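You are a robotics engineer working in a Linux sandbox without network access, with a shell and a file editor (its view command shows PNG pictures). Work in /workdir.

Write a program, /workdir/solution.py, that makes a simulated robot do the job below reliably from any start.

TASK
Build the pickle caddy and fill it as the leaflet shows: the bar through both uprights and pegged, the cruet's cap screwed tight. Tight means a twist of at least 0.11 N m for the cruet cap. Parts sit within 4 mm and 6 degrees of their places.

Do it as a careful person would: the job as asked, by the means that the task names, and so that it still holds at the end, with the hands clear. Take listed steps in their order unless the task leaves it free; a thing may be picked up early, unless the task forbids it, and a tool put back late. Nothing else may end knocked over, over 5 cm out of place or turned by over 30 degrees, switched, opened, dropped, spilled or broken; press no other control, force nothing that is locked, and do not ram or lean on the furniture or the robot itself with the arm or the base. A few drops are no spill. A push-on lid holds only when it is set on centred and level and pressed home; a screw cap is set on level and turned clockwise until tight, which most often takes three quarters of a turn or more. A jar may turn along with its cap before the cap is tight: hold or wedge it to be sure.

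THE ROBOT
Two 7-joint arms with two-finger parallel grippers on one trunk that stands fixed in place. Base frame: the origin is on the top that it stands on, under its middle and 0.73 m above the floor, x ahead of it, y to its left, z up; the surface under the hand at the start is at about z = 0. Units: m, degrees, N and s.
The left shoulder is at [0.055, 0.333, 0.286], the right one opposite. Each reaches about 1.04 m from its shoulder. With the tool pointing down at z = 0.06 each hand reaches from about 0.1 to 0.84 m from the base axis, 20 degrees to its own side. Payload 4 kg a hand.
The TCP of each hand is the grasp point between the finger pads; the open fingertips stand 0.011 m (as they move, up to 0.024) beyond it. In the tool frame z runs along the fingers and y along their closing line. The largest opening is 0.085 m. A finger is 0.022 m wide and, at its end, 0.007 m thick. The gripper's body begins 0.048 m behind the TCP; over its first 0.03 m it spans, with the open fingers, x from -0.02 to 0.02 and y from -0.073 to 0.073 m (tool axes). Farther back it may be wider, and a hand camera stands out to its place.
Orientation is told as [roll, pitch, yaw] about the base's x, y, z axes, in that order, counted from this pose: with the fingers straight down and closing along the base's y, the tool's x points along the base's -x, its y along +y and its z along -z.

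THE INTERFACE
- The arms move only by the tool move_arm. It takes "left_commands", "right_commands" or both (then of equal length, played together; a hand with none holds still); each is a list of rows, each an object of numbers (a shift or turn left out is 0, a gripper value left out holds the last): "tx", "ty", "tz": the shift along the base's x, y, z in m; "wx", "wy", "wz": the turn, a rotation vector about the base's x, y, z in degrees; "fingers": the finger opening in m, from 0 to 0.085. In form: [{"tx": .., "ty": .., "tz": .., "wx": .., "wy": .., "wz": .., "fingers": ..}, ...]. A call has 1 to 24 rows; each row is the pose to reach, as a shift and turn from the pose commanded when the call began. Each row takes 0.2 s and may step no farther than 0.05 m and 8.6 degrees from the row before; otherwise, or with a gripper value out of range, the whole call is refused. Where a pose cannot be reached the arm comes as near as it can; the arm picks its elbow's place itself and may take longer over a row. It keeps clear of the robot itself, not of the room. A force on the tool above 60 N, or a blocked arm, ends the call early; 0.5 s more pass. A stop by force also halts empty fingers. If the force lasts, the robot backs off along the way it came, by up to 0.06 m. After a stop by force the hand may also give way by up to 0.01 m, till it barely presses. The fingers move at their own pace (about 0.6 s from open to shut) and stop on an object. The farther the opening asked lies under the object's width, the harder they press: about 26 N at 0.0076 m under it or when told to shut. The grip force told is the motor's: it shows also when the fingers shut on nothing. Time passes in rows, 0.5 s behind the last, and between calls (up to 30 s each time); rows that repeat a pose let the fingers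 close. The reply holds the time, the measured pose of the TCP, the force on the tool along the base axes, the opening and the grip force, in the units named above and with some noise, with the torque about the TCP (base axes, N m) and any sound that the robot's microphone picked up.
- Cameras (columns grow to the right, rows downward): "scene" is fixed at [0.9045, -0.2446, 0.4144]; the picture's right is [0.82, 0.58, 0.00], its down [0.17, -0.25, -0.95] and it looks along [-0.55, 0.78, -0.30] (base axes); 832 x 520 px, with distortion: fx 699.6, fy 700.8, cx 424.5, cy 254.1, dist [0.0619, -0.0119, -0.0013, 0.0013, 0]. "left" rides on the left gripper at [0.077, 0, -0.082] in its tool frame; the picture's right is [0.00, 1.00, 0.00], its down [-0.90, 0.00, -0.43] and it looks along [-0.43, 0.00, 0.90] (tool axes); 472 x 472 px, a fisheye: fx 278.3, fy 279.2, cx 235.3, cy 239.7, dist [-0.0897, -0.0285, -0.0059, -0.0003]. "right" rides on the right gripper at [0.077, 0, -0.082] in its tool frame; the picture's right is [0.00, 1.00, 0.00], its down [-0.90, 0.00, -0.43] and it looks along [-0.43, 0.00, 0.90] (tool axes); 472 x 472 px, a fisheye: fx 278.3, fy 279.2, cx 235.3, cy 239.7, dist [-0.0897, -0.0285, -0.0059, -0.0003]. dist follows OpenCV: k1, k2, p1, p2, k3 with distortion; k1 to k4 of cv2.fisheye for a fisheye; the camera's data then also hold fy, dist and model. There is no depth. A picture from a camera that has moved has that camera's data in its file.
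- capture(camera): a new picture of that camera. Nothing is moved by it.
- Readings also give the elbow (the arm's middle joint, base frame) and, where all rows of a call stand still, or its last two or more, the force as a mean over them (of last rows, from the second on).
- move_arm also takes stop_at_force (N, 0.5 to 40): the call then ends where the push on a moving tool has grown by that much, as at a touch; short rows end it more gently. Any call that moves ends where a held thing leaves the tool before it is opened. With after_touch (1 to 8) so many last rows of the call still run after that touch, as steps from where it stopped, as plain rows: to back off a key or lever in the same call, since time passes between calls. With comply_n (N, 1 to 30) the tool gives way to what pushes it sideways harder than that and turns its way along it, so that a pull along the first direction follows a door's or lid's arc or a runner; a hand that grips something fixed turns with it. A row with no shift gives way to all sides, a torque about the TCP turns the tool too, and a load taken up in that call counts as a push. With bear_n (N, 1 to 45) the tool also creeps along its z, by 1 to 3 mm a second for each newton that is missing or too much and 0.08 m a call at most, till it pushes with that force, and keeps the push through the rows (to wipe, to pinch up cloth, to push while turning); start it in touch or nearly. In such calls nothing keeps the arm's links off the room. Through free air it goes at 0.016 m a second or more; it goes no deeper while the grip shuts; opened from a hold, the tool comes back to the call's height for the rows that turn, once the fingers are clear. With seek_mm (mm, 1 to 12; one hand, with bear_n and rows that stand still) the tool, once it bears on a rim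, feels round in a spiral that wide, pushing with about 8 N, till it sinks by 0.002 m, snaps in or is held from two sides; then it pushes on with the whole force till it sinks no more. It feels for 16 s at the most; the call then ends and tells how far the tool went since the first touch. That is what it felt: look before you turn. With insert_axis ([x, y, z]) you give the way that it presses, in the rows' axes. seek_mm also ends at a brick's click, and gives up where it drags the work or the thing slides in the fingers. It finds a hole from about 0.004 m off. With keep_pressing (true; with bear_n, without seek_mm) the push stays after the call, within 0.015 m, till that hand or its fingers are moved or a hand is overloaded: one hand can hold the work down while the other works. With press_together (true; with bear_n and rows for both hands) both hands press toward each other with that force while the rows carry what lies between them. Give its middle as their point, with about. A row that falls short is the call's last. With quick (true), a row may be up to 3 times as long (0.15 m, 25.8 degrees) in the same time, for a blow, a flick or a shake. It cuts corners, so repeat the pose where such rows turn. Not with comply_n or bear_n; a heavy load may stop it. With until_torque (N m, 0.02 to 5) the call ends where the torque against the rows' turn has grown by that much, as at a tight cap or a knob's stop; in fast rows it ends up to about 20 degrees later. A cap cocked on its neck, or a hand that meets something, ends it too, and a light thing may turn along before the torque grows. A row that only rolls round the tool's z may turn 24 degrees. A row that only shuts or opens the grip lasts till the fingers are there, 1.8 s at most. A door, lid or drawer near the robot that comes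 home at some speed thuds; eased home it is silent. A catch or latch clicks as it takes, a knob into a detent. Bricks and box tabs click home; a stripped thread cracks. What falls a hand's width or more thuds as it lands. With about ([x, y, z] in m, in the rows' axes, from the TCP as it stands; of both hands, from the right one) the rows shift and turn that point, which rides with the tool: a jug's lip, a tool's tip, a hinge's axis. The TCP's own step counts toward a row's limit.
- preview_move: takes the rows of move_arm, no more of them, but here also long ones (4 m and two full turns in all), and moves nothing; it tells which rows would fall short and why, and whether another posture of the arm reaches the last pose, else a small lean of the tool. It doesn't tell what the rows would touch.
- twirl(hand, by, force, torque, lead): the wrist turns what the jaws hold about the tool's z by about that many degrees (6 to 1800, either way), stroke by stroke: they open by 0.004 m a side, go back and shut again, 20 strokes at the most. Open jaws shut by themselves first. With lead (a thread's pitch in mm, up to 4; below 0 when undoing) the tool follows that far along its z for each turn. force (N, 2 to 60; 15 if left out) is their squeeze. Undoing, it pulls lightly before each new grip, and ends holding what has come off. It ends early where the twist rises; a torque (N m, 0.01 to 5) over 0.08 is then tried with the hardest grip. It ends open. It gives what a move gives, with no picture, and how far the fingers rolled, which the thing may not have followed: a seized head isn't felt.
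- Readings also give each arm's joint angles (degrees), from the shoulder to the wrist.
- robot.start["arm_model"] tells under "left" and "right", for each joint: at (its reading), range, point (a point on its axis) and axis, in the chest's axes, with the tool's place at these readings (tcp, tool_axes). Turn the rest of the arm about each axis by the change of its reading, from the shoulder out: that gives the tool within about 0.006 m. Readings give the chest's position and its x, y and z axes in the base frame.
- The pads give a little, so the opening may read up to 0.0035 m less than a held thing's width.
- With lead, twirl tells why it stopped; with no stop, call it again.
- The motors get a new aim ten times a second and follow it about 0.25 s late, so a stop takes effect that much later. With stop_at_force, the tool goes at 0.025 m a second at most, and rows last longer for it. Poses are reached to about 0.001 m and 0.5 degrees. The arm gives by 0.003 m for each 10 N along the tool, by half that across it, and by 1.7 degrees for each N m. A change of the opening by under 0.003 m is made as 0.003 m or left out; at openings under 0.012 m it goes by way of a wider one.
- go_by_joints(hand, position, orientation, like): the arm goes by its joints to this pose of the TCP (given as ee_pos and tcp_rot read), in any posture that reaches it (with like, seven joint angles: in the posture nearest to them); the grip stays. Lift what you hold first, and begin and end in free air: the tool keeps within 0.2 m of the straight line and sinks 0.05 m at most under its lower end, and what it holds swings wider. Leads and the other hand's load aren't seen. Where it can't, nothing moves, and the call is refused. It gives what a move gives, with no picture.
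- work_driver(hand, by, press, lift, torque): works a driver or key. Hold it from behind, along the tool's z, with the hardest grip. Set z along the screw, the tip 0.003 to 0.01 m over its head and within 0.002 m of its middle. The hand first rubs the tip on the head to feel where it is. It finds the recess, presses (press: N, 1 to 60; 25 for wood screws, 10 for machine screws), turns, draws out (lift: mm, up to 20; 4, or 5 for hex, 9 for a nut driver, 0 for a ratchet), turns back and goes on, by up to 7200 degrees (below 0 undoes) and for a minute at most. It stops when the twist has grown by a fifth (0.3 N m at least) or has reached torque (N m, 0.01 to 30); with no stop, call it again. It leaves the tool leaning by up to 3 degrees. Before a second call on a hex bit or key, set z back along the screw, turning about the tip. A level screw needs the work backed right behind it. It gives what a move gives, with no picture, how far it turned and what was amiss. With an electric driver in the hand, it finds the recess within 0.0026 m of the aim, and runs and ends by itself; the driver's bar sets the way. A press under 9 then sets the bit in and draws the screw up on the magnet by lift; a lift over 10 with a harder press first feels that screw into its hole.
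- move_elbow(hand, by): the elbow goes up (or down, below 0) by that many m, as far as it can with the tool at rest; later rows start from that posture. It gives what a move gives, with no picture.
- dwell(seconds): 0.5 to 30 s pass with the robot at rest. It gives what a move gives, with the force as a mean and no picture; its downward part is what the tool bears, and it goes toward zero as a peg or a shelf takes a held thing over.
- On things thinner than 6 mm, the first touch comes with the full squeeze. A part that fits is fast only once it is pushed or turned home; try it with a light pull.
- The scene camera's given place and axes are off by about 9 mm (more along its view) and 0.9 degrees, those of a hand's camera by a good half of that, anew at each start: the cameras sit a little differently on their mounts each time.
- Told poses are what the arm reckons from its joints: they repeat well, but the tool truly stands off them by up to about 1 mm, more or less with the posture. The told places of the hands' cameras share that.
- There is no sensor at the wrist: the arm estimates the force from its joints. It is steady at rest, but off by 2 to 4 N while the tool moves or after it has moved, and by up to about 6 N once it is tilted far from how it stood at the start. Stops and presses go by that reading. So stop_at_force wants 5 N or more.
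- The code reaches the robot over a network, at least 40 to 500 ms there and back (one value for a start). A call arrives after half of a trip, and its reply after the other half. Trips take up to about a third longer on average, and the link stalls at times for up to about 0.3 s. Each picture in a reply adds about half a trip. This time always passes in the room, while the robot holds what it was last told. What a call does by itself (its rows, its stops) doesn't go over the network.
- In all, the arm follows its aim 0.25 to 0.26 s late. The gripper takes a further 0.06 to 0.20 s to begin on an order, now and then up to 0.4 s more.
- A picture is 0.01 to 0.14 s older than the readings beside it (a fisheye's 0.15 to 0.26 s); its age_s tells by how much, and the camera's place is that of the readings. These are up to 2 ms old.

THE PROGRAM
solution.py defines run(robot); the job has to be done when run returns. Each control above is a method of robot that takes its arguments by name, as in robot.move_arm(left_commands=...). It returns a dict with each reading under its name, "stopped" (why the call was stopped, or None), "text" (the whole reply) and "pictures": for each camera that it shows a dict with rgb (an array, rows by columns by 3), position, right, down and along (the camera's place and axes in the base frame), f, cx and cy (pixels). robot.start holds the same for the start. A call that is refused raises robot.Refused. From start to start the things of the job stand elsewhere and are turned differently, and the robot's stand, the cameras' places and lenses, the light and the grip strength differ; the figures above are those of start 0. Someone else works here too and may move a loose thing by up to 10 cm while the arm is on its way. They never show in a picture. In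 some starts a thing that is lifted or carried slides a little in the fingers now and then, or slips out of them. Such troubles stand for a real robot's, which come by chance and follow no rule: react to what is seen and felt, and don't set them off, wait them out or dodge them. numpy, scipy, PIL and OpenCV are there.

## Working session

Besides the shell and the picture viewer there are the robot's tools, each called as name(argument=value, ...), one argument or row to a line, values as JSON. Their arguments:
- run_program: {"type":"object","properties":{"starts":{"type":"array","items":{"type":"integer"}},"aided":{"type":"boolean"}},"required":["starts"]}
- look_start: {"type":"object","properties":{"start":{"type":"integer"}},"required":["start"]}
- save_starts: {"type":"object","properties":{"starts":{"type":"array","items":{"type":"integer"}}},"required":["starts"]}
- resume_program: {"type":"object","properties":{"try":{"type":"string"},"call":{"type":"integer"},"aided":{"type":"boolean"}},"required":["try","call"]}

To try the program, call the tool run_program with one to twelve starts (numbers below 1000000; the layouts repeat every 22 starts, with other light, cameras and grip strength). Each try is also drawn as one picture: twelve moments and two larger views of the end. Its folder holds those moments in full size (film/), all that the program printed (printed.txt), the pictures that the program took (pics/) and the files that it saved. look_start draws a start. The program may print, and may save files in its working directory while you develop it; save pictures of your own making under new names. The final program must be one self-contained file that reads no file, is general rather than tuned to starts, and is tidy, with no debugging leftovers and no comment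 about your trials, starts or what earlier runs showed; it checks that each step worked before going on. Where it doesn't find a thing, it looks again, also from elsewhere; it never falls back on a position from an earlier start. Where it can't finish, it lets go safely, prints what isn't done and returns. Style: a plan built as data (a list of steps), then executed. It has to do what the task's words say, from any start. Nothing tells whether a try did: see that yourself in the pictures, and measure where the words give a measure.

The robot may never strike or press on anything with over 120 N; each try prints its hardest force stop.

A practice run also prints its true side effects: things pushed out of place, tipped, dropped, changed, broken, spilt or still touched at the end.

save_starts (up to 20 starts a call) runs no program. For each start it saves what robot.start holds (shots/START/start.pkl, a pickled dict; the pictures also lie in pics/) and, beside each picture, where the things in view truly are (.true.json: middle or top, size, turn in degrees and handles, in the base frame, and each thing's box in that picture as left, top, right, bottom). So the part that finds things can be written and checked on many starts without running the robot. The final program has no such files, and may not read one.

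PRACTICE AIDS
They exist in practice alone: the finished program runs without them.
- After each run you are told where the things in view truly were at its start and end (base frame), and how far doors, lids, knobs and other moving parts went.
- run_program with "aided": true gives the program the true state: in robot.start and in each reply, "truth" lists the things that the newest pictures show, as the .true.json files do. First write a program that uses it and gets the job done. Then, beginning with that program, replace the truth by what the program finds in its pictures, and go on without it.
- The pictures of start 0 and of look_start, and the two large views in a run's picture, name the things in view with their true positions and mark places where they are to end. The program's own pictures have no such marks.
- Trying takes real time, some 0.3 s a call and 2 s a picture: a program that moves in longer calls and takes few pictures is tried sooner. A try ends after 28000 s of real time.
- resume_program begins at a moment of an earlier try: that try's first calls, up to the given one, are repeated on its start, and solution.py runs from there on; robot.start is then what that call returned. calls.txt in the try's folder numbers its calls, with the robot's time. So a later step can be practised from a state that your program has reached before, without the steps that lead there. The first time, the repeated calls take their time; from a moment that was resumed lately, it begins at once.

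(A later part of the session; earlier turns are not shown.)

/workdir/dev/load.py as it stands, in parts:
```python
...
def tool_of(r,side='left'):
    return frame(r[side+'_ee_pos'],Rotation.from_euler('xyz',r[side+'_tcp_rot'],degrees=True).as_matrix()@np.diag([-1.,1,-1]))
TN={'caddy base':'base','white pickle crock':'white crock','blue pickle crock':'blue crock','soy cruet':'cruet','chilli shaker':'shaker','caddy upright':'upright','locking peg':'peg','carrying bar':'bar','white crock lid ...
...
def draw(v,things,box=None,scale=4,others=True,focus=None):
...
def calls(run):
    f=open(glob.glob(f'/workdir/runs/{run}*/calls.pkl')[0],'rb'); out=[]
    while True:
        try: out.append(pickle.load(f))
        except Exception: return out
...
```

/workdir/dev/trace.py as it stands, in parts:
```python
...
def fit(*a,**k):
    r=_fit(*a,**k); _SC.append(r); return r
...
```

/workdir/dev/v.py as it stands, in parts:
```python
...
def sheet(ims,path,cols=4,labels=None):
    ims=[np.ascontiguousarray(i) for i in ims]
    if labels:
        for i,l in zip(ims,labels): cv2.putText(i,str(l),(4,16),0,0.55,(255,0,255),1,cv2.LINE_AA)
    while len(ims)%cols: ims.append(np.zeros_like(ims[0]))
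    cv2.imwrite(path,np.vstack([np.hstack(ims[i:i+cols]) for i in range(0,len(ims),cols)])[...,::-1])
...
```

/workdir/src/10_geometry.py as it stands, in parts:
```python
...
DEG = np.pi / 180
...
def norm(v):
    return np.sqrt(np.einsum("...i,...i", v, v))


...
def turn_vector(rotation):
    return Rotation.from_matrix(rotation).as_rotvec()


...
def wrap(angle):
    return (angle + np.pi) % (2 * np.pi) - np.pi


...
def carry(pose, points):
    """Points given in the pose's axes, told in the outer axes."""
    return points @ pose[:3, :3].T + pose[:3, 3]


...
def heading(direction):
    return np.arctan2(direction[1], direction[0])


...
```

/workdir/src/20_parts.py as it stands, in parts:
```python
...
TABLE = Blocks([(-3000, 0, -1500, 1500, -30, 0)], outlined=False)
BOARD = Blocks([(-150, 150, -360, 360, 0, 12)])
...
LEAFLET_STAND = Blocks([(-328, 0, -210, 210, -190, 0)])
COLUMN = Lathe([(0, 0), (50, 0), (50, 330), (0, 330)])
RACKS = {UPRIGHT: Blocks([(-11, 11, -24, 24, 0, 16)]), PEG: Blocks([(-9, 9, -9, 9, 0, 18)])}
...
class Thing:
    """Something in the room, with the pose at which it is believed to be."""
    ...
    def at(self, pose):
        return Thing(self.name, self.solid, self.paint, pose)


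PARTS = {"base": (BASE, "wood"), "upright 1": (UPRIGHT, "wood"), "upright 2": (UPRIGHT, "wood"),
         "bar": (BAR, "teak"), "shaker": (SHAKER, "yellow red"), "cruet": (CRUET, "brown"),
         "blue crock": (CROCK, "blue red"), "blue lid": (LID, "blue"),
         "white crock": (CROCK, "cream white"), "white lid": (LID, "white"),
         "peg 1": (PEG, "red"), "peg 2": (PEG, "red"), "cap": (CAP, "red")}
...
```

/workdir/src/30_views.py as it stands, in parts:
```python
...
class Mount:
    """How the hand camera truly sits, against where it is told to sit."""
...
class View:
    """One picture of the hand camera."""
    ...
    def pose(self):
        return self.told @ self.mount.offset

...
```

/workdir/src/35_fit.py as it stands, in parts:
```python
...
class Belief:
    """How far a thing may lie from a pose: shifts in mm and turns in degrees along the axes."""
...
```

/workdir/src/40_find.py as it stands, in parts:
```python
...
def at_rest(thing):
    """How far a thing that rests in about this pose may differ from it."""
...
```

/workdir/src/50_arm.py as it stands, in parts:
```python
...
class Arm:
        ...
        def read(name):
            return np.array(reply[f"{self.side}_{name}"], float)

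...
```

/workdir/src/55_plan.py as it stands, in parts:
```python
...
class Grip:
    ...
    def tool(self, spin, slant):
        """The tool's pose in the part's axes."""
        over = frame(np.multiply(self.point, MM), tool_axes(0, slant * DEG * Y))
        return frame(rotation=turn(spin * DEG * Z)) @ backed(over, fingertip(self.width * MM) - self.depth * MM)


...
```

run_program(
  starts=[20,8,12,4],
  aided=true,
)

```text
start 20: the program ran to its end; ended at 464 s after 289 calls; force stops 0; side effects: none; picture: runs/017_start20/film.png
truly, at the start (base frame, m): caddy base middle [0.39, 0.65, 0.024], turned 90.0 degrees; white pickle crock middle [0.515, 0.585, 0.038], turned -105.0 degrees; blue pickle crock middle [0.452, 1.022, 0.035], turned -66.0 degrees; soy cruet middle [0.36, 0.328, 0.049], turned -22.0 degrees; chilli shaker middle [0.42, 0.899, 0.052], turned -35.0 degrees; caddy upright middle [0.44, 0.45, 0.085], turned 90.0 degrees; locking peg middle [0.47, 0.36, 0.038], turned 90.0 degrees; caddy upright middle [0.44, 0.85, 0.085], turned 90.0 degrees; locking peg middle [0.47, 0.94, 0.038], turned 90.0 degrees; carrying bar middle [0.266, 0.605, 0.02], turned -86.0 degrees; white crock lid middle [0.495, 0.273, 0.02], turned 0.0 degrees; blue crock lid middle [0.226, 0.939, 0.025], turned 133.0 degrees; cruet cap middle [0.178, 0.372, 0.014], turned 101.0 degrees; pickle caddy leaflet middle [0.089, 0.632, 0.133], turned 92.0 degrees; teal t-shirt middle [0.328, -0.09, 0.022], its own corners (two of the hem, then the upper outer ends) [[0.379, -0.067, 0.003], [0.324, -0.096, 0.002], [0.296, -0.028, 0.001], [0.372, -0.205, 0.002]], the middle of its top edge [0.283, -0.125, 0.002], 22% lying open; black board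 middle [0.37, 0.65, 0.015], turned 90.0 degrees
truly, at the end (base frame, m): caddy base middle [0.391, 0.65, 0.024], turned 90.0 degrees; white pickle crock middle [0.426, 0.615, 0.044], turned -97.0 degrees; blue pickle crock middle [0.426, 0.687, 0.044], turned -63.0 degrees; soy cruet middle [0.354, 0.614, 0.055], turned 25.0 degrees; chilli shaker middle [0.355, 0.687, 0.058], turned -53.0 degrees; caddy upright middle [0.391, 0.562, 0.091], turned 90.0 degrees; locking peg middle [0.47, 0.36, 0.038], turned 90.0 degrees; caddy upright middle [0.391, 0.739, 0.091], turned 90.0 degrees; locking peg middle [0.47, 0.94, 0.038], turned 90.0 degrees; carrying bar middle [0.266, 0.605, 0.02], turned -86.0 degrees; white crock lid middle [0.426, 0.615, 0.077], turned 79.0 degrees; blue crock lid middle [0.426, 0.688, 0.077], turned 128.0 degrees; cruet cap middle [0.178, 0.372, 0.014], turned 101.0 degrees; black board middle [0.37, 0.65, 0.015], turned 90.0 degrees; pickle caddy leaflet middle [0.089, 0.632, 0.133], turned 92.0 degrees; teal t-shirt middle [0.328, -0.09, 0.022], its own corners (two of the hem, then the upper outer ends) [[0.379, -0.067, 0.003], [0.324, -0.096, 0.002], [0.296, -0.028, 0.001], [0.372, -0.205, 0.002]], the middle of its top edge [0.283, -0.125, 0.002], 22% lying open

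start 8: the program ran to its end; ended at 759 s after 483 calls; force stops 3, the hardest at 79 N; side effects: caddy end0 on the floor; picture: runs/017_start8/film.png
truly, at the start (base frame, m): caddy base middle [0.445, 0.618, 0.024], turned -10.0 degrees; white pickle crock middle [0.323, 0.482, 0.038], turned 90.0 degrees; blue pickle crock middle [0.321, 0.826, 0.038], turned -56.0 degrees; soy cruet middle [0.354, 0.395, 0.049], turned 3.0 degrees; chilli shaker middle [0.478, 0.753, 0.052], turned -178.0 degrees; caddy upright middle [0.438, 0.467, 0.085], turned 90.0 degrees; locking peg middle [0.468, 0.377, 0.038], turned 90.0 degrees; caddy upright middle [0.436, 0.867, 0.085], turned 90.0 degrees; locking peg middle [0.466, 0.957, 0.038], turned 90.0 degrees; carrying bar middle [0.257, 0.667, 0.02], turned 90.0 degrees; white crock lid middle [0.439, 0.291, 0.02], turned 26.0 degrees; blue crock lid middle [0.262, 0.967, 0.025], turned -76.0 degrees; cruet cap middle [0.236, 0.445, 0.026], turned 40.0 degrees; pickle caddy leaflet middle [0.094, 0.634, 0.133], turned 92.0 degrees; teal t-shirt middle [0.328, -0.09, 0.022], its own corners (two of the hem, then the upper outer ends) [[0.379, -0.067, 0.003], [0.324, -0.096, 0.002], [0.296, -0.028, 0.001], [0.372, -0.205, 0.002]], the middle of its top edge [0.283, -0.125, 0.002], 22% lying open; black board middle [0.367, 0.667, 0.015], turned 90.0 degrees
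truly, at the end (base frame, m): caddy base middle [0.446, 0.619, 0.024], turned -10.0 degrees; white pickle crock middle [0.426, 0.657, 0.072], turned 36.0 degrees; blue pickle crock middle [0.476, 0.578, 0.044], turned -91.0 degrees; soy cruet middle [0.372, 0.786, 0.049], turned 55.0 degrees; chilli shaker middle [0.488, 0.647, 0.058], turned -164.0 degrees; locking peg middle [0.468, 0.377, 0.038], turned 90.0 degrees; caddy upright middle [0.417, 0.606, 0.041], turned 22.0 degrees; locking peg middle [0.466, 0.957, 0.038], turned 90.0 degrees; carrying bar middle [0.257, 0.667, 0.02], turned 90.0 degrees; white crock lid middle [0.401, 0.591, 0.059], turned 52.0 degrees; blue crock lid middle [0.476, 0.579, 0.077], turned -116.0 degrees; cruet cap middle [0.236, 0.445, 0.026], turned 40.0 degrees; black board middle [0.367, 0.667, 0.015], turned 90.0 degrees; teal t-shirt middle [0.328, -0.09, 0.022], its own corners (two of the hem, then the upper outer ends) [[0.379, -0.067, 0.003], [0.324, -0.096, 0.002], [0.296, -0.028, 0.001], [0.372, -0.205, 0.002]], the middle of its top edge [0.283, -0.125, 0.002], 22% lying open; folded yellow t-shirt middle [0.385, -0.395, 0.031], turned 91.0 degrees; folded yellow t-shirt middle [0.375, -0.399, 0.01], turned 89.0 degrees
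upright 1: the upright 1 does not sit in its seat
upright 1: the upright 1 is not to be seen
upright 1: the upright 1 is not to be seen
upright 2: the upright 2 does not sit in its seat
upright 2: the fingers did not close on the upright 2 as they should
upright 2: the fingers did not close on the upright 2 as they should
white lid: the hand did not get to its goal
white lid: the white lid does not sit in its seat
white lid: the white lid cannot be reached
cruet: the hand did not get to its goal
cruet: the hand did not get to its goal
cruet: the hand did not get to its goal

start 12: the program ran to its end; ended at 390 s after 257 calls; force stops 0; side effects: none; picture: runs/017_start12/film.png
truly, at the start (base frame, m): caddy base middle [0.452, 0.703, 0.024], turned -104.0 degrees; white pickle crock middle [0.348, 0.51, 0.038], turned 108.0 degrees; blue pickle crock middle [0.302, 0.821, 0.038], turned -84.0 degrees; soy cruet middle [0.483, 0.213, 0.023], turned 1.0 degrees; chilli shaker middle [0.215, 0.999, 0.052], turned 119.0 degrees; caddy upright middle [0.43, 0.451, 0.085], turned 90.0 degrees; locking peg middle [0.46, 0.361, 0.038], turned 90.0 degrees; caddy upright middle [0.428, 0.851, 0.085], turned 90.0 degrees; locking peg middle [0.458, 0.941, 0.038], turned 90.0 degrees; carrying bar middle [0.249, 0.65, 0.02], turned 90.0 degrees; white crock lid middle [0.324, 0.356, 0.025], turned 0.0 degrees; blue crock lid middle [0.201, 0.926, 0.023], turned 174.0 degrees; cruet cap middle [0.153, 0.344, 0.012], turned -27.0 degrees; teal t-shirt middle [0.328, -0.09, 0.022], its own corners (two of the hem, then the upper outer ends) [[0.379, -0.067, 0.003], [0.324, -0.096, 0.002], [0.296, -0.028, 0.001], [0.372, -0.205, 0.002]],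 the middle of its top edge [0.283, -0.125, 0.002], 22% lying open; black board middle [0.359, 0.651, 0.015], turned 90.0 degrees
truly, at the end (base frame, m): caddy base middle [0.452, 0.703, 0.024], turned -104.0 degrees; white pickle crock middle [0.426, 0.746, 0.044], turned 129.0 degrees; blue pickle crock middle [0.41, 0.677, 0.044], turned -45.0 degrees; soy cruet middle [0.496, 0.729, 0.055], turned 77.0 degrees; chilli shaker middle [0.479, 0.66, 0.058], turned 86.0 degrees; caddy upright middle [0.431, 0.618, 0.091], turned 76.0 degrees; locking peg middle [0.46, 0.361, 0.038], turned 90.0 degrees; caddy upright middle [0.474, 0.789, 0.091], turned 76.0 degrees; locking peg middle [0.458, 0.941, 0.038], turned 90.0 degrees; carrying bar middle [0.249, 0.65, 0.02], turned 90.0 degrees; white crock lid middle [0.427, 0.747, 0.077], turned 23.0 degrees; blue crock lid middle [0.41, 0.678, 0.077], turned 128.0 degrees; cruet cap middle [0.153, 0.344, 0.012], turned -27.0 degrees; black board middle [0.359, 0.651, 0.015], turned 90.0 degrees; teal t-shirt middle [0.328, -0.09, 0.022], its own corners (two of the hem, then the upper outer ends) [[0.379, -0.067, 0.003], [0.324, -0.096, 0.002], [0.296, -0.028, 0.001], [0.372, -0.205, 0.002]], the middle of its top edge [0.283, -0.125, 0.002], 22% lying open; folded yellow t-shirt middle [0.385, -0.395, 0.031], turned 91.0 degrees

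start 4: the program ran to its end; ended at 1155 s after 661 calls; force stops 0; side effects: none; picture: runs/017_start4/film.png
truly, at the start (base frame, m): caddy base middle [0.466, 0.584, 0.024], turned 99.0 degrees; white pickle crock middle [0.325, 0.465, 0.038], turned 90.0 degrees; blue pickle crock middle [0.31, 0.873, 0.038], turned 101.0 degrees; soy cruet middle [0.352, 0.265, 0.037], turned 88.0 degrees; chilli shaker middle [0.304, 0.942, 0.052], turned 21.0 degrees; caddy upright middle [0.44, 0.45, 0.085], turned 90.0 degrees; locking peg middle [0.47, 0.36, 0.038], turned 90.0 degrees; caddy upright middle [0.44, 0.85, 0.085], turned 90.0 degrees; locking peg middle [0.47, 0.94, 0.038], turned 90.0 degrees; carrying bar middle [0.26, 0.65, 0.02], turned 90.0 degrees; white crock lid middle [0.311, 0.341, 0.025], turned 8.0 degrees; blue crock lid middle [0.196, 0.964, 0.019], turned -42.0 degrees; cruet cap middle [0.205, 0.335, 0.02], turned 98.0 degrees; pickle caddy leaflet middle [0.104, 0.661, 0.133], turned 91.0 degrees; teal t-shirt middle [0.328, -0.09, 0.022], its own corners (two of the hem, then the upper outer ends) [[0.379, -0.067, 0.003], [0.324, -0.096, 0.002], [0.296, -0.028, 0.001], [0.372, -0.205, 0.002]], the middle of its top edge [0.283, -0.125, 0.002], 22% lying open; black board middle [0.37, 0.65, 0.015], turned 90.0 degrees
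truly, at the end (base frame, m): caddy base middle [0.456, 0.582, 0.024], turned 95.0 degrees; white pickle crock middle [0.42, 0.588, 0.062], turned -142.0 degrees; blue pickle crock middle [0.339, 0.798, 0.038], turned -83.0 degrees; soy cruet middle [0.472, 0.771, 0.049], turned -28.0 degrees; chilli shaker middle [0.316, 0.871, 0.052], turned -66.0 degrees; caddy upright middle [0.464, 0.494, 0.091], turned 95.0 degrees; locking peg middle [0.47, 0.36, 0.038], turned 90.0 degrees; caddy upright middle [0.448, 0.67, 0.091], turned 95.0 degrees; locking peg middle [0.47, 0.94, 0.038], turned 90.0 degrees; carrying bar middle [0.26, 0.65, 0.02], turned 90.0 degrees; white crock lid middle [0.357, 0.373, 0.025], turned 83.0 degrees; blue crock lid middle [0.317, 0.473, 0.025], turned 25.0 degrees; cruet cap middle [0.205, 0.335, 0.02], turned 98.0 degrees; black board middle [0.37, 0.65, 0.015], turned 90.0 degrees; pickle caddy leaflet middle [0.104, 0.661, 0.133], turned 91.0 degrees; teal t-shirt middle [0.328, -0.09, 0.022], its own corners (two of the hem, then the upper outer ends) [[0.379, -0.067, 0.003], [0.324, -0.096, 0.002], [0.296, -0.028, 0.001], [0.372, -0.205, 0.002]], the middle of its top edge [0.283, -0.125, 0.002], 22% lying open
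white crock: the white crock did not go into its seat
white crock: the white crock did not go into its seat
white crock: the white crock does not sit in its seat
blue crock: the blue crock did not go into its seat
blue crock: the base is not to be seen
blue crock: the base is not to be seen
white lid: the hand did not get to its goal
white lid: the hand did not get to its goal
white lid: the hand did not get to its goal
blue lid: the hand did not get to its goal
blue lid: the hand did not get to its goal
blue lid: the hand did not get to its goal
cruet: the base is not to be seen
cruet: the base is not to be seen
cruet: the base is not to be seen
shaker: the base is not to be seen
shaker: the base is not to be seen
shaker: the base is not to be seen
```

```bash
cd /workdir; cat > lg.sh <<'E'
#!/bin/bash
# lg.sh RUN FROMPATTERN NLINES [full]
f=$(ls -d /workdir/runs/$1*/log.txt | head -1)
grep -m1 -A"$3" -e "$2" "$f" | { if [ -z "$4" ]; then grep -v "dwel\|capt"; else cat; fi; } | sed -E 's/ \(-?[0-9]+( -?[0-9]+){6}\)//; s/-0\.0+([ )])/0\1/g; s/([ (])0\.0+([ )])/\10\2/g' | cut -c1-${W:-190}
E
chmod +x lg.sh; ./lg.sh 017_start20 "STEP upright 1" 34; echo ...; ./lg.sh 017_start20 "STEP white lid" 75 | tail -22
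```

```text
==== STEP upright 1 call 35 t53
  #36 move 8  t80 (440.4 450.0 224.5) (-0.4 0.1 -89.9) F(0.6 1.1 -0.5) T(-0.03 0.25 -0.16) op85.2 
  #39 move 14  t85 (441.7 450.4 224.8) (-0.1 0.1 169.9) F(0.7 0.1 1.9) T(0.19 -0.09 -0.16) op85.2 
LOCATE 0.75 upright 1 (440.0 448.9 84.8) T0.1 err(0 -1.1 -0.2) trueT0 yawerr0.4 sc(75 79) cpu0
TAKE upright 1 cost0.1 grip(0, 0, 135) tilt0 roll16>34
  #42 move 2  t88 (440.3 448.8 206.1) (0.3 -0.3 -179.6) F(-0.4 -0.3 3.3) T(0.09 -0.14 -0.05) op28.0 
  #45 move 1  t90 (440.2 449.0 196.4) (0.3 -0.3 -179.7) F(-1.0 0.3 2.9) T(0.01 -0.31 -0.02) op28.0 
  #46 move 8 stop_a=8 t93 (440.3 449.3 156.8) (0 0.0 -179.2) F(0.1 -0.7 2.6) T(0.10 -0.17 0.07) op28.0 
  #47 move 1  t94 (440.2 449.2 156.9) (0 0.0 -179.2) F(0.3 -0.5 2.7) T(0.05 -0.16 0.07) op10.0 
TAKE upright 1 (440.0 448.9 84.8) T0.1 err(0 -1.1 -0.2) trueT0 yawerr0.5 sc(89 79) cpu0
  #48 move 4  t96 (388.9 561.6 185.8) (-0.2 0.2 -179.4) F(1.0 -1.2 1.2) T(0.40 -0.05 -0.09) op10.0 
SEE_BASE base (389.0 649.1 24.0) T0.0 err(-1.0 -0.9 0) trueT0 yawerr0.4 sc(95) cpu0
SEE_LOAD upright 1 (388.0 561.3 113.5) T0.3 err(-2.0 -0.7 0.5) trueT1 yawerr-0.1 inhand(-1.4 0.7 145.1)(0.1 0 -57.3) sc(55 57) cpu0
  #51 move 1  t98 (390.8 561.7 184.2) (-0.3 0 -179.3) F(0.5 -0.8 1.1) T(0.22 -0.05 -0.05) op10.0 
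  #52 move 12 stop_a=7 t100 (390.8 562.0 180.8) (0.1 0.3 -179.3) F(-0.2 -1.3 1.6) T(0.25 0.03 -0.03) op10.0 ["stopped in row 5 (left hand): the force on the tool changed by as much as was as
  #53 move 1  t101 (390.6 561.9 184.1) (0.1 0.4 -179.3) F(0 -1.0 0.3) T(0.30 -0.05 -0.21) op10.0 
SEE_BASE base (389.0 648.9 24.0) T0.0 err(-1.0 -1.1 0) trueT0 yawerr0.4 sc(95) cpu0
SEE_LOAD upright 1 (389.7 560.8 112.5) T0.3 err(-2.3 -0.2 -0.5) trueT1 yawerr-0.7 inhand(-1.7 1.2 145.1)(0.2 -0.1 -57.3) sc(52 60) cpu0
  #56 move 1  t103 (391.6 561.0 184.6) (-0.3 0 -178.8) F(-0.5 0.1 0.5) T(0.13 -0.14 -0.09) op10.0 
  #57 move 12 stop_a=7 t105 (390.3 561.5 180.6) (-0.3 0 -178.8) F(-1.0 0 0.9) T(0.21 -0.23 0.13) op10.0 ["stopped in row 5 (left hand): the force on the tool changed by as much as was asked;
  #58 move 2 bear_n=10 seek_m=3 t123 (394.3 561.7 160.3) (-0.1 0 -178.8) F(-3.2 0.3 8.5) T(0.14 -0.18 -0.41) op10.0 ['the left tool went since the first touch: [0.0024, -0.0006, -0.0026]']
  #59 move 1  t124 (394.5 561.8 160.3) (-0.1 0 -179.8) F(-2.3 -0.6 4.8) T(0.19 -0.30 -0.28) op10.0 
BEAR upright 1 (393.0 560.8 88.2) T0.2 err(1.0 -0.2 -24.8) trueT1 yawerr-1.2 sc() cpu0
INSERT height -2.8 sc(95 55 57 95 52 60) cpu1
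  #60 move 4 bear_n=18 t126 (394.6 561.8 159.9) (-0.3 0.1 -179.8) F(-4.9 -1.1 15.9) T(0.16 -0.27 -0.27) op10.0 
...
  #188 move 2  t314 (337.0 426.7 91.3) (-2.8 -0.3 -176.1) F(1.1 0.3 1.7) T(0.01 0.15 -0.04) op33.6 
  #189 move 9 stop_a=8 t317 (336.4 428.5 50.7) (-2.8 -0.4 -176.0) F(0.2 0 2.6) T(0.03 -0.23 0.04) op33.6 
  #190 move 1  t318 (336.3 428.3 50.4) (-2.6 -0.7 -175.7) F(-0.1 1.1 2.0) T(-0.06 -0.35 0.01) op15.6 
TAKE white lid (336.1 429.5 25.9) T2.6 err(0.1 -1.5 0.9) trueT0 sc(60 68) cpu0
  #191 move 2  t319 (336.2 430.1 70.8) (0 0.2 -165.2) F(-0.5 -0.4 0.9) T(0.17 -0.16 -0.08) op15.6 
SEE_LOAD white lid (336.7 428.6 46.1) T0.5 err(-0.3 -1.4 1.1) trueT3 inhand(-0.2 1.4 37.5)(-0.3 0 -57.3) sc(59 60) cpu0
  #194 move 2  t322 (336.1 432.1 57.4) (-0.3 -0.2 -165.2) F(0.9 -0.8 1.5) T(0.14 -0.01 0.04) op15.6 
  #195 move 7 stop_a=7 t324 (337.3 430.7 50.2) (-0.1 -0.5 -165.2) F(0.8 0 1.8) T(0.13 -0.01 0.09) op15.6 ["stopped in row 6 (left hand): the force on the tool changed by as much as was asked
  #196 move 1  t325 (336.4 431.6 50.1) (-0.1 -0.5 -165.2) F(0.8 -0.1 1.0) T(0.22 -0.03 0.06) op24.8 
  #197 move 3  t326 (336.9 430.9 100.2) (-0.1 -0.5 -165.2) F(-0.2 0.7 -0.8) T(0.05 -0.06 -0.20) op24.8 
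  #198 move 1  t328 (337.2 428.9 137.7) (0.3 0.3 -169.8) F(0.1 0.7 0.1) T(0.11 -0.01 -0.18) op24.8 
  #201 move 11  t332 (337.2 429.9 137.4) (-0.2 -0.1 -89.8) F(0.9 0.3 0.8) T(0 0.00 0.04) op24.8 
LOCATE 0.61 white lid (335.9 430.2 25.0) T0.0 err(-0.1 -0.8 0) trueT0 sc(61 29 34 76) cpu0
TAKE white lid cost4.3 grip(0, 0, 20) tilt0 roll-8>-8
  #204 move 9  t338 (336.0 430.2 100.4) (0.4 -0.1 -152.8) F(0.4 0.7 2.6) T(-0.11 -0.07 0.01) op33.6 
  #207 move 2  t340 (336.6 430.3 89.0) (-0.3 0.2 -163.0) F(0.1 -0.6 1.2) T(0.17 -0.18 0.12) op33.6 
  #208 move 8 stop_a=8 t342 (335.2 430.4 50.4) (0 -0.3 -162.9) F(0.5 0.4 1.2) T(-0.06 0.10 -0.13) op33.6 
  #209 move 1  t344 (335.3 430.5 50.6) (-0.1 -0.2 -162.9) F(0.6 0.7 1.5) T(-0.09 0.07 -0.11) op15.6 
TAKE white lid (335.8 430.5 25.0) T0.0 err(-0.2 -0.5 0) trueT0 sc(59 66) cpu0
  #210 move 10  t346 (426.6 614.6 113.3) (0 0.2 -134.3) F(0.1 0.5 0.9) T(0.18 0.03 -0.07) op15.6 
SEE_BASE base (390.2 649.1 24.0) T0.0 err(0.2 -0.9 0) trueT0 yawerr0.6 sc(78) cpu0
SEE_LOAD white lid (427.0 613.9 87.4) T0.3 err(0 -1.1 0.4) trueT1 inhand(0.6 0.8 38.6)(-0.2 -0.1 -57.3) sc(50 42 38 49 29 44 29 28) cpu0
```

```bash
cd /workdir && ./lg.sh 017_start8 "STEP upright 1" 44 | tail -28; echo; ./lg.sh 017_start4 "STEP white crock" 62 | tail -36
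```

```text
  #42 move 10  t83 (436.1 866.6 207.3) (0.3 0 179.9) F(-0.1 1.1 1.9) T(0.04 0.05 -0.01) op27.7 
  #45 move 1  t85 (435.3 867.4 195.7) (0.3 -0.1 -180.0) F(-1.2 -0.8 1.5) T(0.20 -0.18 0.03) op27.7 
  #46 move 8 stop_a=8 t87 (436.2 866.3 156.8) (-0.3 0.1 180.0) F(1.6 0.4 1.0) T(-0.22 0.25 0.10) op27.7 
  #47 move 1  t88 (436.1 866.8 157.3) (-0.4 0 -179.5) F(0.7 0.7 1.1) T(-0.22 0.11 0.05) op10.1 
TAKE upright 1 (435.6 866.7 84.8) T0.1 err(-0.4 -0.3 -0.2) trueT0 yawerr0.2 sc(88 85) cpu0
  #48 move 12  t92 (357.6 632.7 185.5) (0.1 0 -100.3) F(-0.5 -0.6 1.9) T(0.03 -0.08 0.09) op10.1 
SEE_BASE base (444.2 618.2 24.0) T0.0 err(-0.8 0.2 0) trueT0 yawerr0.1 sc(77) cpu0
SEE_LOAD upright 1 (357.6 630.5 112.7) T0.5 err(-0.4 -3.5 -0.3) trueT1 yawerr-0.7 inhand(-2.5 1.1 145.5)(0.1 -0.4 -57.3) sc(48 35 51 49 35 38 53 34) cpu1
  #51 move 1  t94 (357.5 635.6 185.1) (-0.2 0.2 -99.4) F(-0.6 0.3 1.8) T(-0.05 -0.16 0.04) op10.1 
  #52 move 12 stop_a=7 t96 (357.5 635.2 180.8) (-0.3 0.3 -99.5) F(-1.5 -0.6 1.3) T(-0.05 -0.19 0.06) op10.1 ["stopped in row 5 (left hand): the force on the tool changed by as much as was as
  #53 move 1  t96 (357.7 635.2 185.1) (-0.3 0.4 -99.5) F(0 -0.9 -0.9) T(0.05 -0.01 -0.06) op10.1 
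SEE_BASE base (444.2 618.1 24.0) T0.0 err(-0.8 0.1 0) trueT0 yawerr0.1 sc(76) cpu0
SEE_LOAD upright 1 (357.5 633.3 112.1) T0.2 err(-0.5 -2.7 0.1) trueT2 yawerr0.2 inhand(-2.4 1.0 145.5)(0.2 -0.4 -57.3) sc(52 56) cpu0
  #56 move 1  t99 (357.7 635.1 184.6) (-0.3 0.3 -99.5) F(-0.7 -0.4 -1.2) T(-0.02 -0.10 -0.06) op10.1 
  #57 move 12 stop_a=7 t100 (358.2 635.3 181.0) (-0.7 0 -99.5) F(-0.4 0.5 2.5) T(-0.14 -0.12 0.11) op10.1 ["stopped in row 5 (left hand): the force on the tool changed by as much as was aske
  #58 move 2 bear_n=10 seek_m=3 t118 (358.2 636.8 177.6) (-0.4 0.2 -97.0) F(-0.1 -2.8 8.5) T(-0.01 0.11 -0.08) op10.1 ['the left tool went since the first touch: [0.0, 0.0016, -0.0034]']
  #59 move 1  t118 (358.0 636.9 177.6) (-0.4 0.2 -97.9) F(-0.9 -1.4 3.3) T(0.05 0.05 -0.05) op10.1 
BEAR upright 1 (357.7 635.0 105.1) T0.0 err(-0.3 -1.0 -6.9) trueT2 yawerr1.8 sc() cpu0
INSERT height 14.1 sc(49 35 38 53 34 76 52 56) cpu1
  #60 move 4 bear_n=18 t120 (359.3 638.8 175.5) (-0.3 0.5 -97.9) F(-1.7 -1.4 14.9) T(-0.05 0.13 0.03) op10.1 
  #61 move 1  t120 (358.2 637.5 175.1) (-0.3 0.5 -97.9) F(1.3 0.3 4.2) T(0.08 0.27 0.03) op10.1 
BEAR upright 1 (358.1 636.0 102.6) T0.4 err(0.1 0 -9.4) trueT2 yawerr1.8 sc() cpu0
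  #62 move 1  t122 (358.1 637.3 173.2) (-0.4 -0.2 -97.9) F(-1.1 -2.1 1.2) T(0.23 -0.06 0.06) op19.5 
  #63 move 3  t123 (358.7 637.4 223.7) (-0.3 -0.1 -97.9) F(-1.4 -0.6 0.4) T(0.15 -0.10 -0.29) op19.5 
SEE_BASE base (444.2 618.4 24.0) T0.0 err(-0.8 -0.6 0) trueT0 yawerr0 sc(71) cpu0
!!!! TROUBLE the upright 1 does not sit in its seat
RECOVER 
  #66 move 2  t125 (358.9 637.6 253.5) (-0.4 -0.1 -98.0) F(0.3 0.3 0.1) T(-0.06 0.25 -0.11) op19.5 

SEE_BASE base (467.5 582.9 24.0) T0.0 err(1.5 -1.1 0) trueT0 yawerr0.1 sc(85) cpu0
SEE_LOAD white crock (427.2 612.2 67.4) T0.2 err(1.2 -0.8 0.4) trueT0 inhand(-0.6 0.6 48.0)(0.1 0.3 -57.3) sc(53 61) cpu0
  #102 move 1  t168 (426.1 613.4 86.2) (0.1 0 -80.7) F(0.2 1.2 -2.7) T(-0.23 0.05 -0.03) op54.5 
  #103 move 12 stop_a=7 t169 (426.2 613.6 84.2) (0.1 0 -80.7) F(0.2 1.6 -2.6) T(-0.26 0.03 -0.01) op54.5 ["stopped in row 5 (left hand): the force on the tool changed by as much as was asked
  #104 move 1  t170 (426.7 614.1 88.1) (0.1 0.1 -80.7) F(1.2 1.6 -3.0) T(-0.33 0.07 -0.04) op54.5 
SEE_BASE base (467.7 582.9 24.0) T0.0 err(1.7 -1.1 0) trueT0 yawerr0.1 sc(85) cpu0
SEE_LOAD white crock (427.6 613.1 65.7) T0.2 err(0.6 -0.9 -0.3) trueT0 inhand(-1.1 0.7 48.1)(0 0.3 -57.3) sc(54 60) cpu0
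  #107 move 1  t173 (425.7 613.6 87.9) (0.1 0.1 -80.6) F(0.4 1.4 -0.9) T(-0.27 0.06 0.01) op54.1 
  #108 move 12 stop_a=7 t174 (426.0 613.4 88.1) (0.1 0 -80.7) F(1.0 1.7 -3.5) T(-0.30 0 -0.02) op54.1 ["stopped in row 3 (left hand): the force on the tool changed by as much as was asked; t
  #109 move 2 bear_n=10 seek_m=3 t191 (422.1 613.7 88.1) (0.6 0 -81.8) F(2.8 -1.7 4.3) T(-0.38 0.38 -0.06) op54.1 ['the left tool went since the first touch: [-0.0039, 0.0002, -0.0001]']
  #110 move 1  t192 (421.7 615.4 88.0) (0.6 0 -80.8) F(2.2 -0.3 1.8) T(-0.29 0.16 -0.09) op54.1 
BEAR white crock (422.9 614.5 65.9) T0.3 err(-4.1 0.5 -0.1) trueT0 sc() cpu0
  #111 move 1  t193 (420.2 615.2 90.3) (0.5 0 -80.8) F(0.7 0.9 -2.6) T(-0.26 0.11 -0.05) op54.1 
SEE_BASE base (467.4 583.1 24.0) T0.0 err(1.4 -0.9 0) trueT0 yawerr0.0 sc(86) cpu0
SEE_LOAD white crock (421.8 613.7 64.6) T0.3 err(0.8 -1.3 -0.4) trueT0 inhand(-1.6 0.6 52.1)(0.1 0.3 -57.3) sc(35 39 50 59 36 46 46 28) cpu1
  #114 move 1  t196 (426.8 614.6 91.6) (-0.1 0.2 -80.8) F(-0.4 0.7 -1.9) T(-0.24 0.05 -0.12) op54.1 
  #115 move 12 stop_a=7 t198 (426.7 614.5 88.0) (0.1 0.3 -80.8) F(-0.2 1.0 -2.8) T(-0.32 0.03 -0.19) op54.1 ["stopped in row 5 (left hand): the force on the tool changed by as much as was as
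  #116 move 2 bear_n=10 seek_m=3 t215 (422.5 614.0 87.8) (0.4 0.1 -82.0) F(-0.7 -3.3 5.7) T(0.15 0.14 -0.01) op54.1 ['the left tool went since the first touch: [-0.004, -0.0005, 0.0]']
  #117 move 1  t216 (422.8 614.3 87.8) (0.4 0.1 -81.0) F(1.1 -2.0 1.7) T(0.06 0.09 -0.05) op54.1 
BEAR white crock (423.9 612.9 61.7) T0.1 err(2.9 -2.1 -3.3) trueT0 sc() cpu0
  #118 move 1  t217 (422.1 615.3 90.1) (0.3 0.1 -80.9) F(1.1 0.9 -4.2) T(-0.17 0.25 -0.09) op54.1 
SEE_BASE base (467.5 583.0 24.0) T0.0 err(1.5 -1.0 0) trueT0 yawerr0.1 sc(83) cpu0
SEE_LOAD white crock (423.1 613.4 64.2) T0.0 err(1.1 -1.6 0.2) trueT0 inhand(-2.0 0.6 52.1)(0.1 0.3 -57.3) sc(59 58) cpu0
  #121 move 1  t220 (426.1 615.2 90.9) (0.2 0.1 -81.0) F(0.4 0.2 -3.6) T(-0.08 0.23 -0.19) op54.1 
  #122 move 12 stop_a=7 t221 (426.6 615.1 88.1) (0.3 0.1 -80.9) F(0.5 0.3 -2.2) T(-0.02 0.26 -0.16) op54.1 ["stopped in row 4 (left hand): the force on the tool changed by as much as was ask
  #123 move 2 bear_n=10 seek_m=3 t239 (422.4 615.2 87.8) (0.4 0.1 -82.2) F(0.1 -2.9 7.9) T(-0.05 0.17 -0.01) op54.1 ['the left tool went since the first touch: [-0.0043, 0.0001, -0.0001]']
  #124 move 1  t240 (422.4 615.8 87.9) (0.4 0.1 -80.9) F(2.5 -0.3 2.2) T(-0.14 0.14 -0.05) op54.1 
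BEAR white crock (423.6 614.0 61.8) T0.1 err(1.6 -1.0 -2.2) trueT0 sc() cpu0
  #125 move 1  t240 (420.9 616.8 89.7) (0.3 0.2 -80.8) F(0.4 0.7 -2.7) T(-0.23 0.15 -0.16) op54.1 
!!!! TROUBLE the white crock did not go into its seat
RECOVER 
  #126 move 10  t244 (353.6 771.6 84.5) (0.4 0.2 -80.8) F(1.7 1.0 -1.9) T(-0.19 0.34 -0.14) op54.1 
SEE_LOAD white crock (355.1 769.6 58.5) T0.2 err(1.1 -1.4 -0.5) trueT0 inhand(-2.3 0.7 52.2)(0.2 0.3 -57.3) sc(78 85) cpu0
  #129 move 2  t247 (352.9 772.4 72.4) (0.4 0.1 -80.8) F(2.4 1.3 -2.8) T(-0.32 0.36 -0.10) op54.1 
  #130 move 8 stop_a=7 t249 (353.8 773.0 63.9) (0.1 0.6 -80.8) F(0.8 1.2 -2.6) T(-0.33 0.13 -0.03) op54.1 ["stopped in row 8 (left hand): the force on the tool changed by as much as was aske
  #131 move 1  t250 (353.9 773.1 64.0) (0.2 0.6 -80.9) F(0.6 1.3 -0.7) T(-0.35 0.09 -0.01) op65.7 
```

```bash
cd /workdir && cat >> dev/load.py <<'E'
def states(run):
    f=open(glob.glob(f'/workdir/runs/{run}*/states.pkl')[0],'rb'); out={}
    while True:
        try: k,v=pickle.load(f); out[k]=v
        except EOFError: return out
def things_of(st):
    out={}
    for k,(n,p) in st['things'].items():
        so,pa=PARTS[n] if n in PARTS else ({'table':TABLE,'column':COLUMN,'board':BOARD,'leaflet':LEAFLET_STAND}.get(n) or RACKS[PARTS[k[8:]][0]],'black')
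        out[k]=Thing(n,so,pa,np.array(p))
    return out
class Run:
    def __init__(s,run):
        s.C=calls(run); s.S=states(run); s.m=Mount(); s.caps=[i for i,c in enumerate(s.C) if c[0]=='capture']; s.m.offset=s.S[s.caps[-1]]['mount']
    def view(s,i):
        r=s.C[i][2]; last=s.C[i-1][2]; v=View(r['pictures']['left'],tool_of(last),last['left_opening'],s.m); v.truth=r.get('truth'); return v
    def things(s,i): return things_of(s.S[i])
    def after(s,i): return things_of(s.S[s.caps[min(s.caps.index(i)+1,len(s.caps)-1)]])
    def truth(s,i,t):
        c=[x for x in s.C[i][2].get('truth') or [] if TN.get(x['name'])==t.name.rstrip(' 12')]
        return min(c,key=lambda x:norm(t.centre-x['centre'])) if c else None
E
cat > /tmp/a.py <<'E'
exec(open('/workdir/dev/load.py').read())
ims=[];L=[]
for run,i in [('017_start8',50),('017_start20',50),('017_start8',44)]:
    R=Run(run); v=R.view(i); W=R.things(i); t=W['upright 1']
    f=carry(t.pose,np.array([0,0,0.085]))
    ims+= [draw(v,[],230,3,focus=f),draw(v,[t,W['base']],230,3,focus=f)]
sheet(ims[0::2]+ims[1::2],'/tmp/s.png',3)
E
python3 /tmp/a.py
```

```text
(no output)
```

View /tmp/s.png

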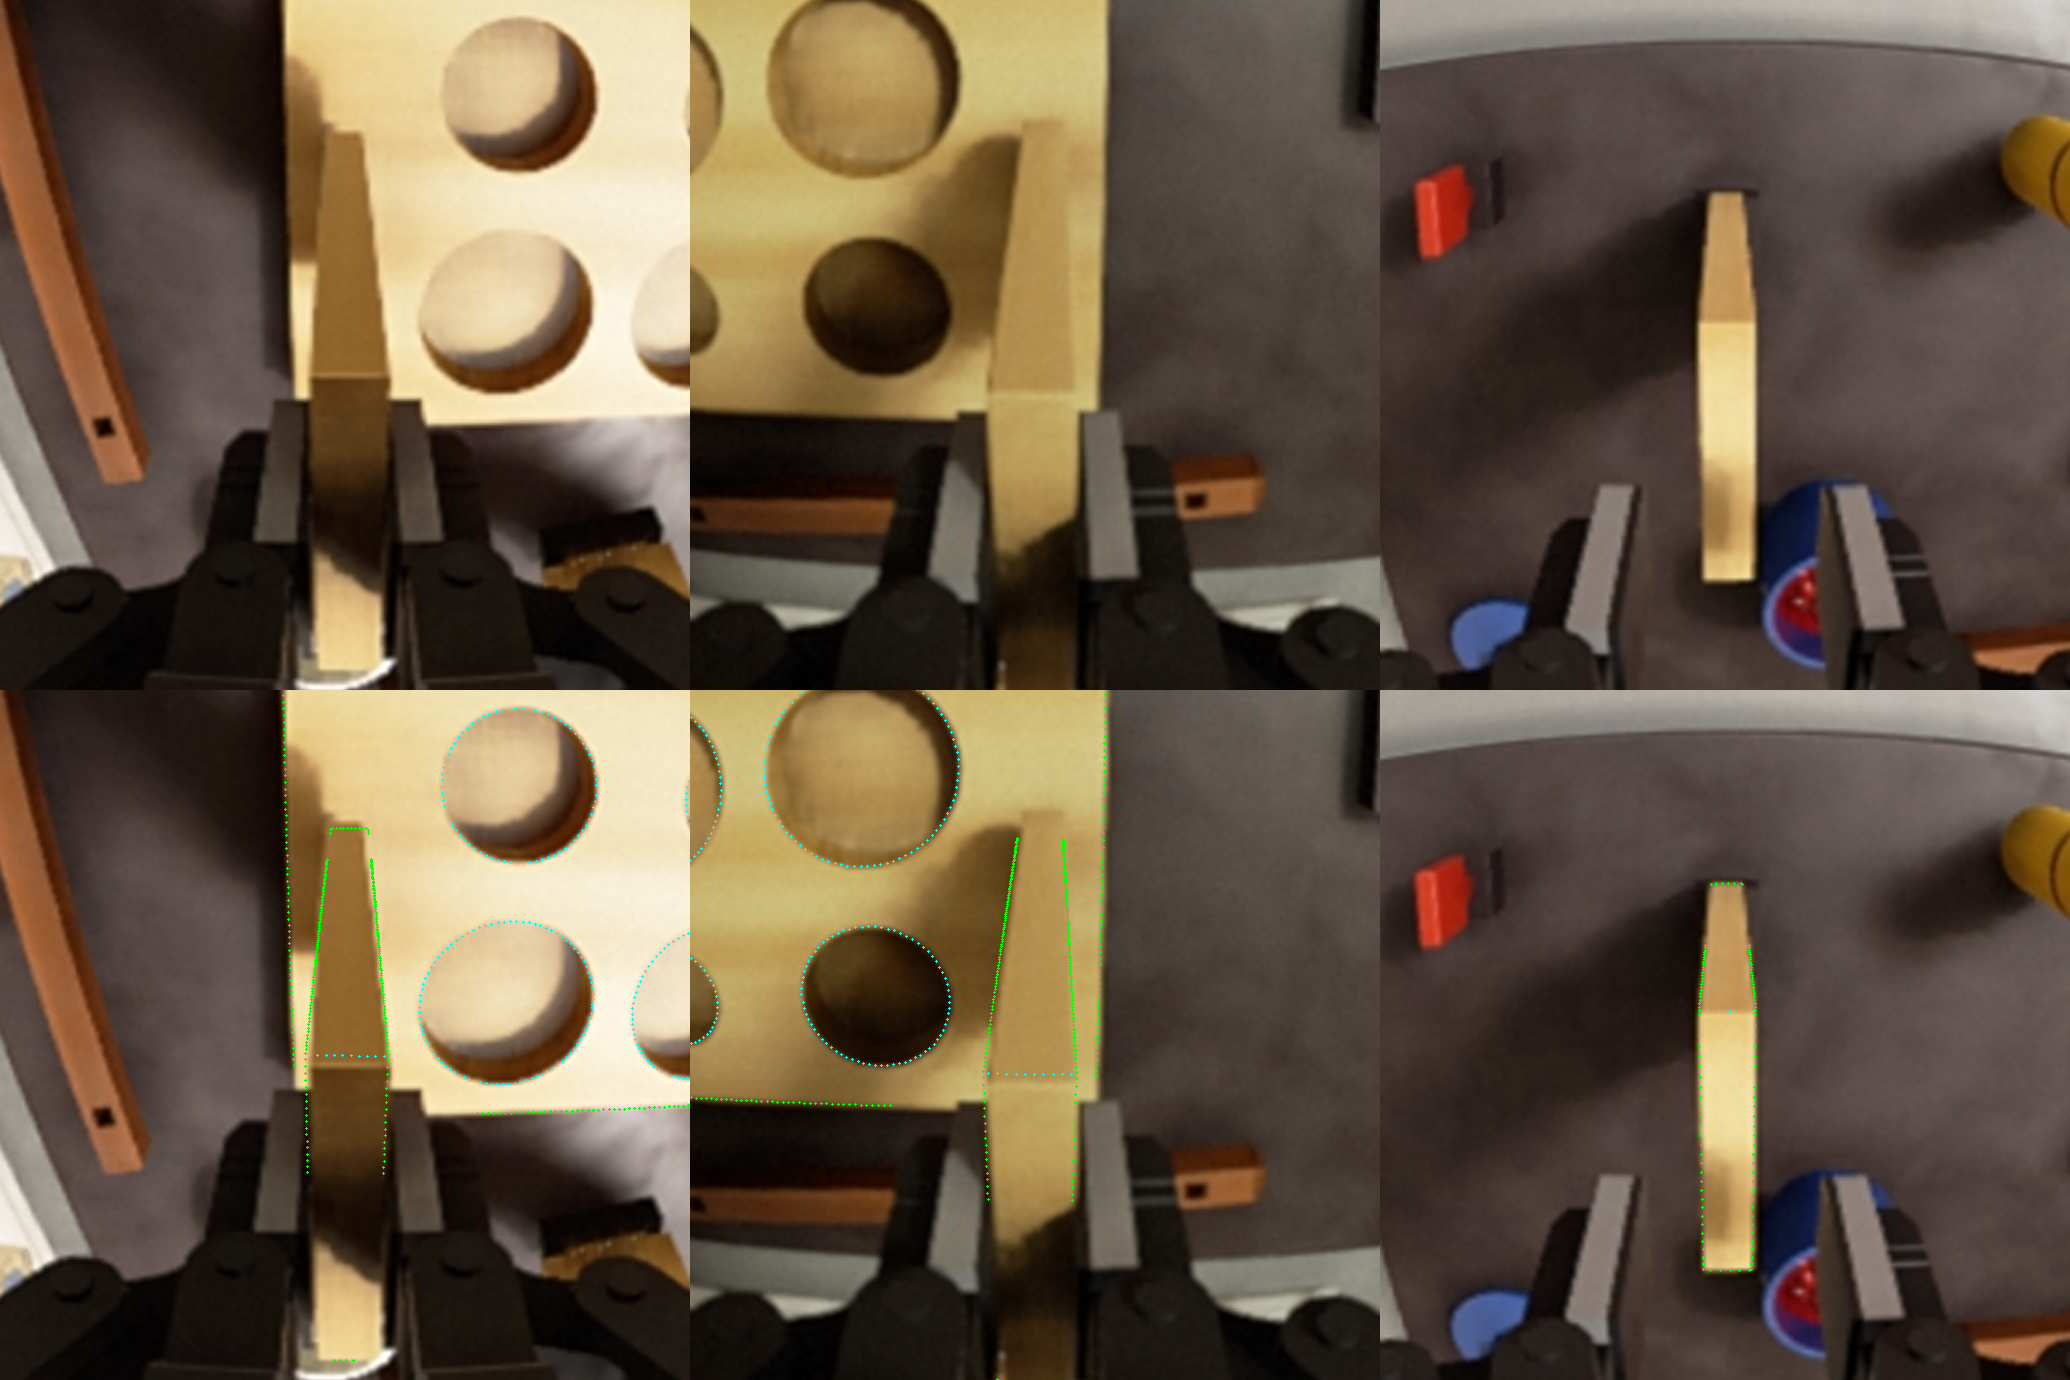

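```bash
cd /workdir && cat > /tmp/a.py <<'E'
exec(open('/workdir/dev/load.py').read())
def show(m): return np.round(m.offset[:3,3]*1000,2).tolist(),np.round(turn_vector(m.offset[:3,:3])/DEG,2).tolist()
for run,last in [('017_start20',300),('017_start12',260),('017_start8',70)]:
    R=Run(run); m=R.m; print(run,'survey',show(m)); m0=m.offset.copy()
    V=[]
    for i in R.caps:
        if i>last: break
        W=R.things(i if i>35 else R.caps[11]); v=R.view(i); b=R.things(R.caps[11])['base']
        v.O=[t for k,t in W.items() if k!='base']
        o=Outline(v,b,v.O)
        if len(o)>150: V.append((i,v))
    b=R.things(R.caps[11])['base']
    import builtins
    O0=Outline
    class Outline(O0):
        def __init__(s,v,t,o=()): O0.__init__(s,v,t,v.O)
    for nm,sel in [('all',V),('first11',[x for x in V if x[0]<36]),('low',[x for x in V if x[1].tool[2,3]<0.13 or 24<x[0]<36])]:
        m.offset=m0.copy(); sc=fit(b,[v for i,v in sel],at_rest(b),(),(4,3,2,2),m); print('  ',nm,len(sel),'%.2f'%sc,show(m),np.round(b.centre*1000,1))
    m.offset=m0.copy(); sc=fit(b,[v for i,v in V],Belief(b.pose,(20,20,5),(1,1,10)),(),(4,3,2,2),m); print('   free','%.2f'%sc,show(m),np.round(b.centre*1000,1),np.round(b.pose[:3,2]/DEG,2))
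    pickle.dump(m.offset,open(f'/tmp/m_{run}.pkl','wb'))
    res=[]
    for i,v in V:
        t=b.at(b.pose); fit(t,[v],Belief(t.pose,(20,20,5),(0.01,0.01,10)),(),(3,2,2)); res.append(np.r_[(t.centre-b.centre)*1000,wrap(heading(t.pose[:3,0])-heading(b.pose[:3,0]))/DEG])
    print('   per-view scatter',np.round(np.std(res,0),2))
    Outline=O0
E
python3 /tmp/a.py
```

```text
017_start20 survey ([2.03, 1.03, 3.99], [0.02, 0.19, -0.34])
   all 47 0.84 ([1.71, 1.8, 3.77], [0.12, 0.06, 0.09]) [389.7 649.7  24. ]
   first11 9 0.89 ([2.55, 0.67, 3.59], [-0.08, -0.04, -0.0]) [389.3 649.8  24. ]
   low 17 0.85 ([1.37, 1.88, 3.87], [0.16, 0.16, 0.07]) [389.6 649.7  24. ]
   free 0.84 ([1.77, 2.05, 3.21], [0.12, 0.05, 0.08]) [389.7 649.7  24.6] [ 0.18 -0.06 57.3 ]
   per-view scatter [0.49 0.49 0.68 0.11]
017_start12 survey ([-3.82, -3.45, 1.53], [0.39, 0.37, 0.08])
   all 44 0.85 ([-4.01, -3.54, 1.29], [0.36, 0.56, -0.41]) [452.8 702.7  24. ]
   first11 9 0.91 ([-3.76, -3.42, 1.42], [0.38, 0.54, -0.42]) [452.6 702.7  24. ]
   low 16 0.86 ([-4.35, -3.51, 1.45], [0.38, 0.65, -0.42]) [452.7 702.7  24. ]
   free 0.86 ([-3.99, -2.95, 0.34], [0.38, 0.55, -0.41]) [452.7 702.7  25.1] [ 0.00e+00 -4.00e-02  5.73e+01]
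   per-view scatter [0.6  0.76 0.85 0.19]
017_start8 survey ([-0.45, 5.03, -7.03], [0.44, 0.11, -0.12])
   all 15 0.80 ([-0.17, 5.64, -7.08], [0.52, 0.05, -0.06]) [444.2 617.9  24. ]
   first11 9 0.84 ([-0.27, 5.22, -7.19], [0.45, 0.07, -0.07]) [444.2 617.8  24. ]
   low 3 0.87 ([-0.44, 5.05, -7.02], [0.44, 0.11, -0.12]) [444.3 617.8  24. ]
   free 0.79 ([-0.15, 3.49, -2.49], [0.53, 0.04, -0.06]) [444.2 617.9  18.9] [1.00e-02 1.50e-01 5.73e+01]
   per-view scatter [0.14 0.24 0.3  0.05]
```

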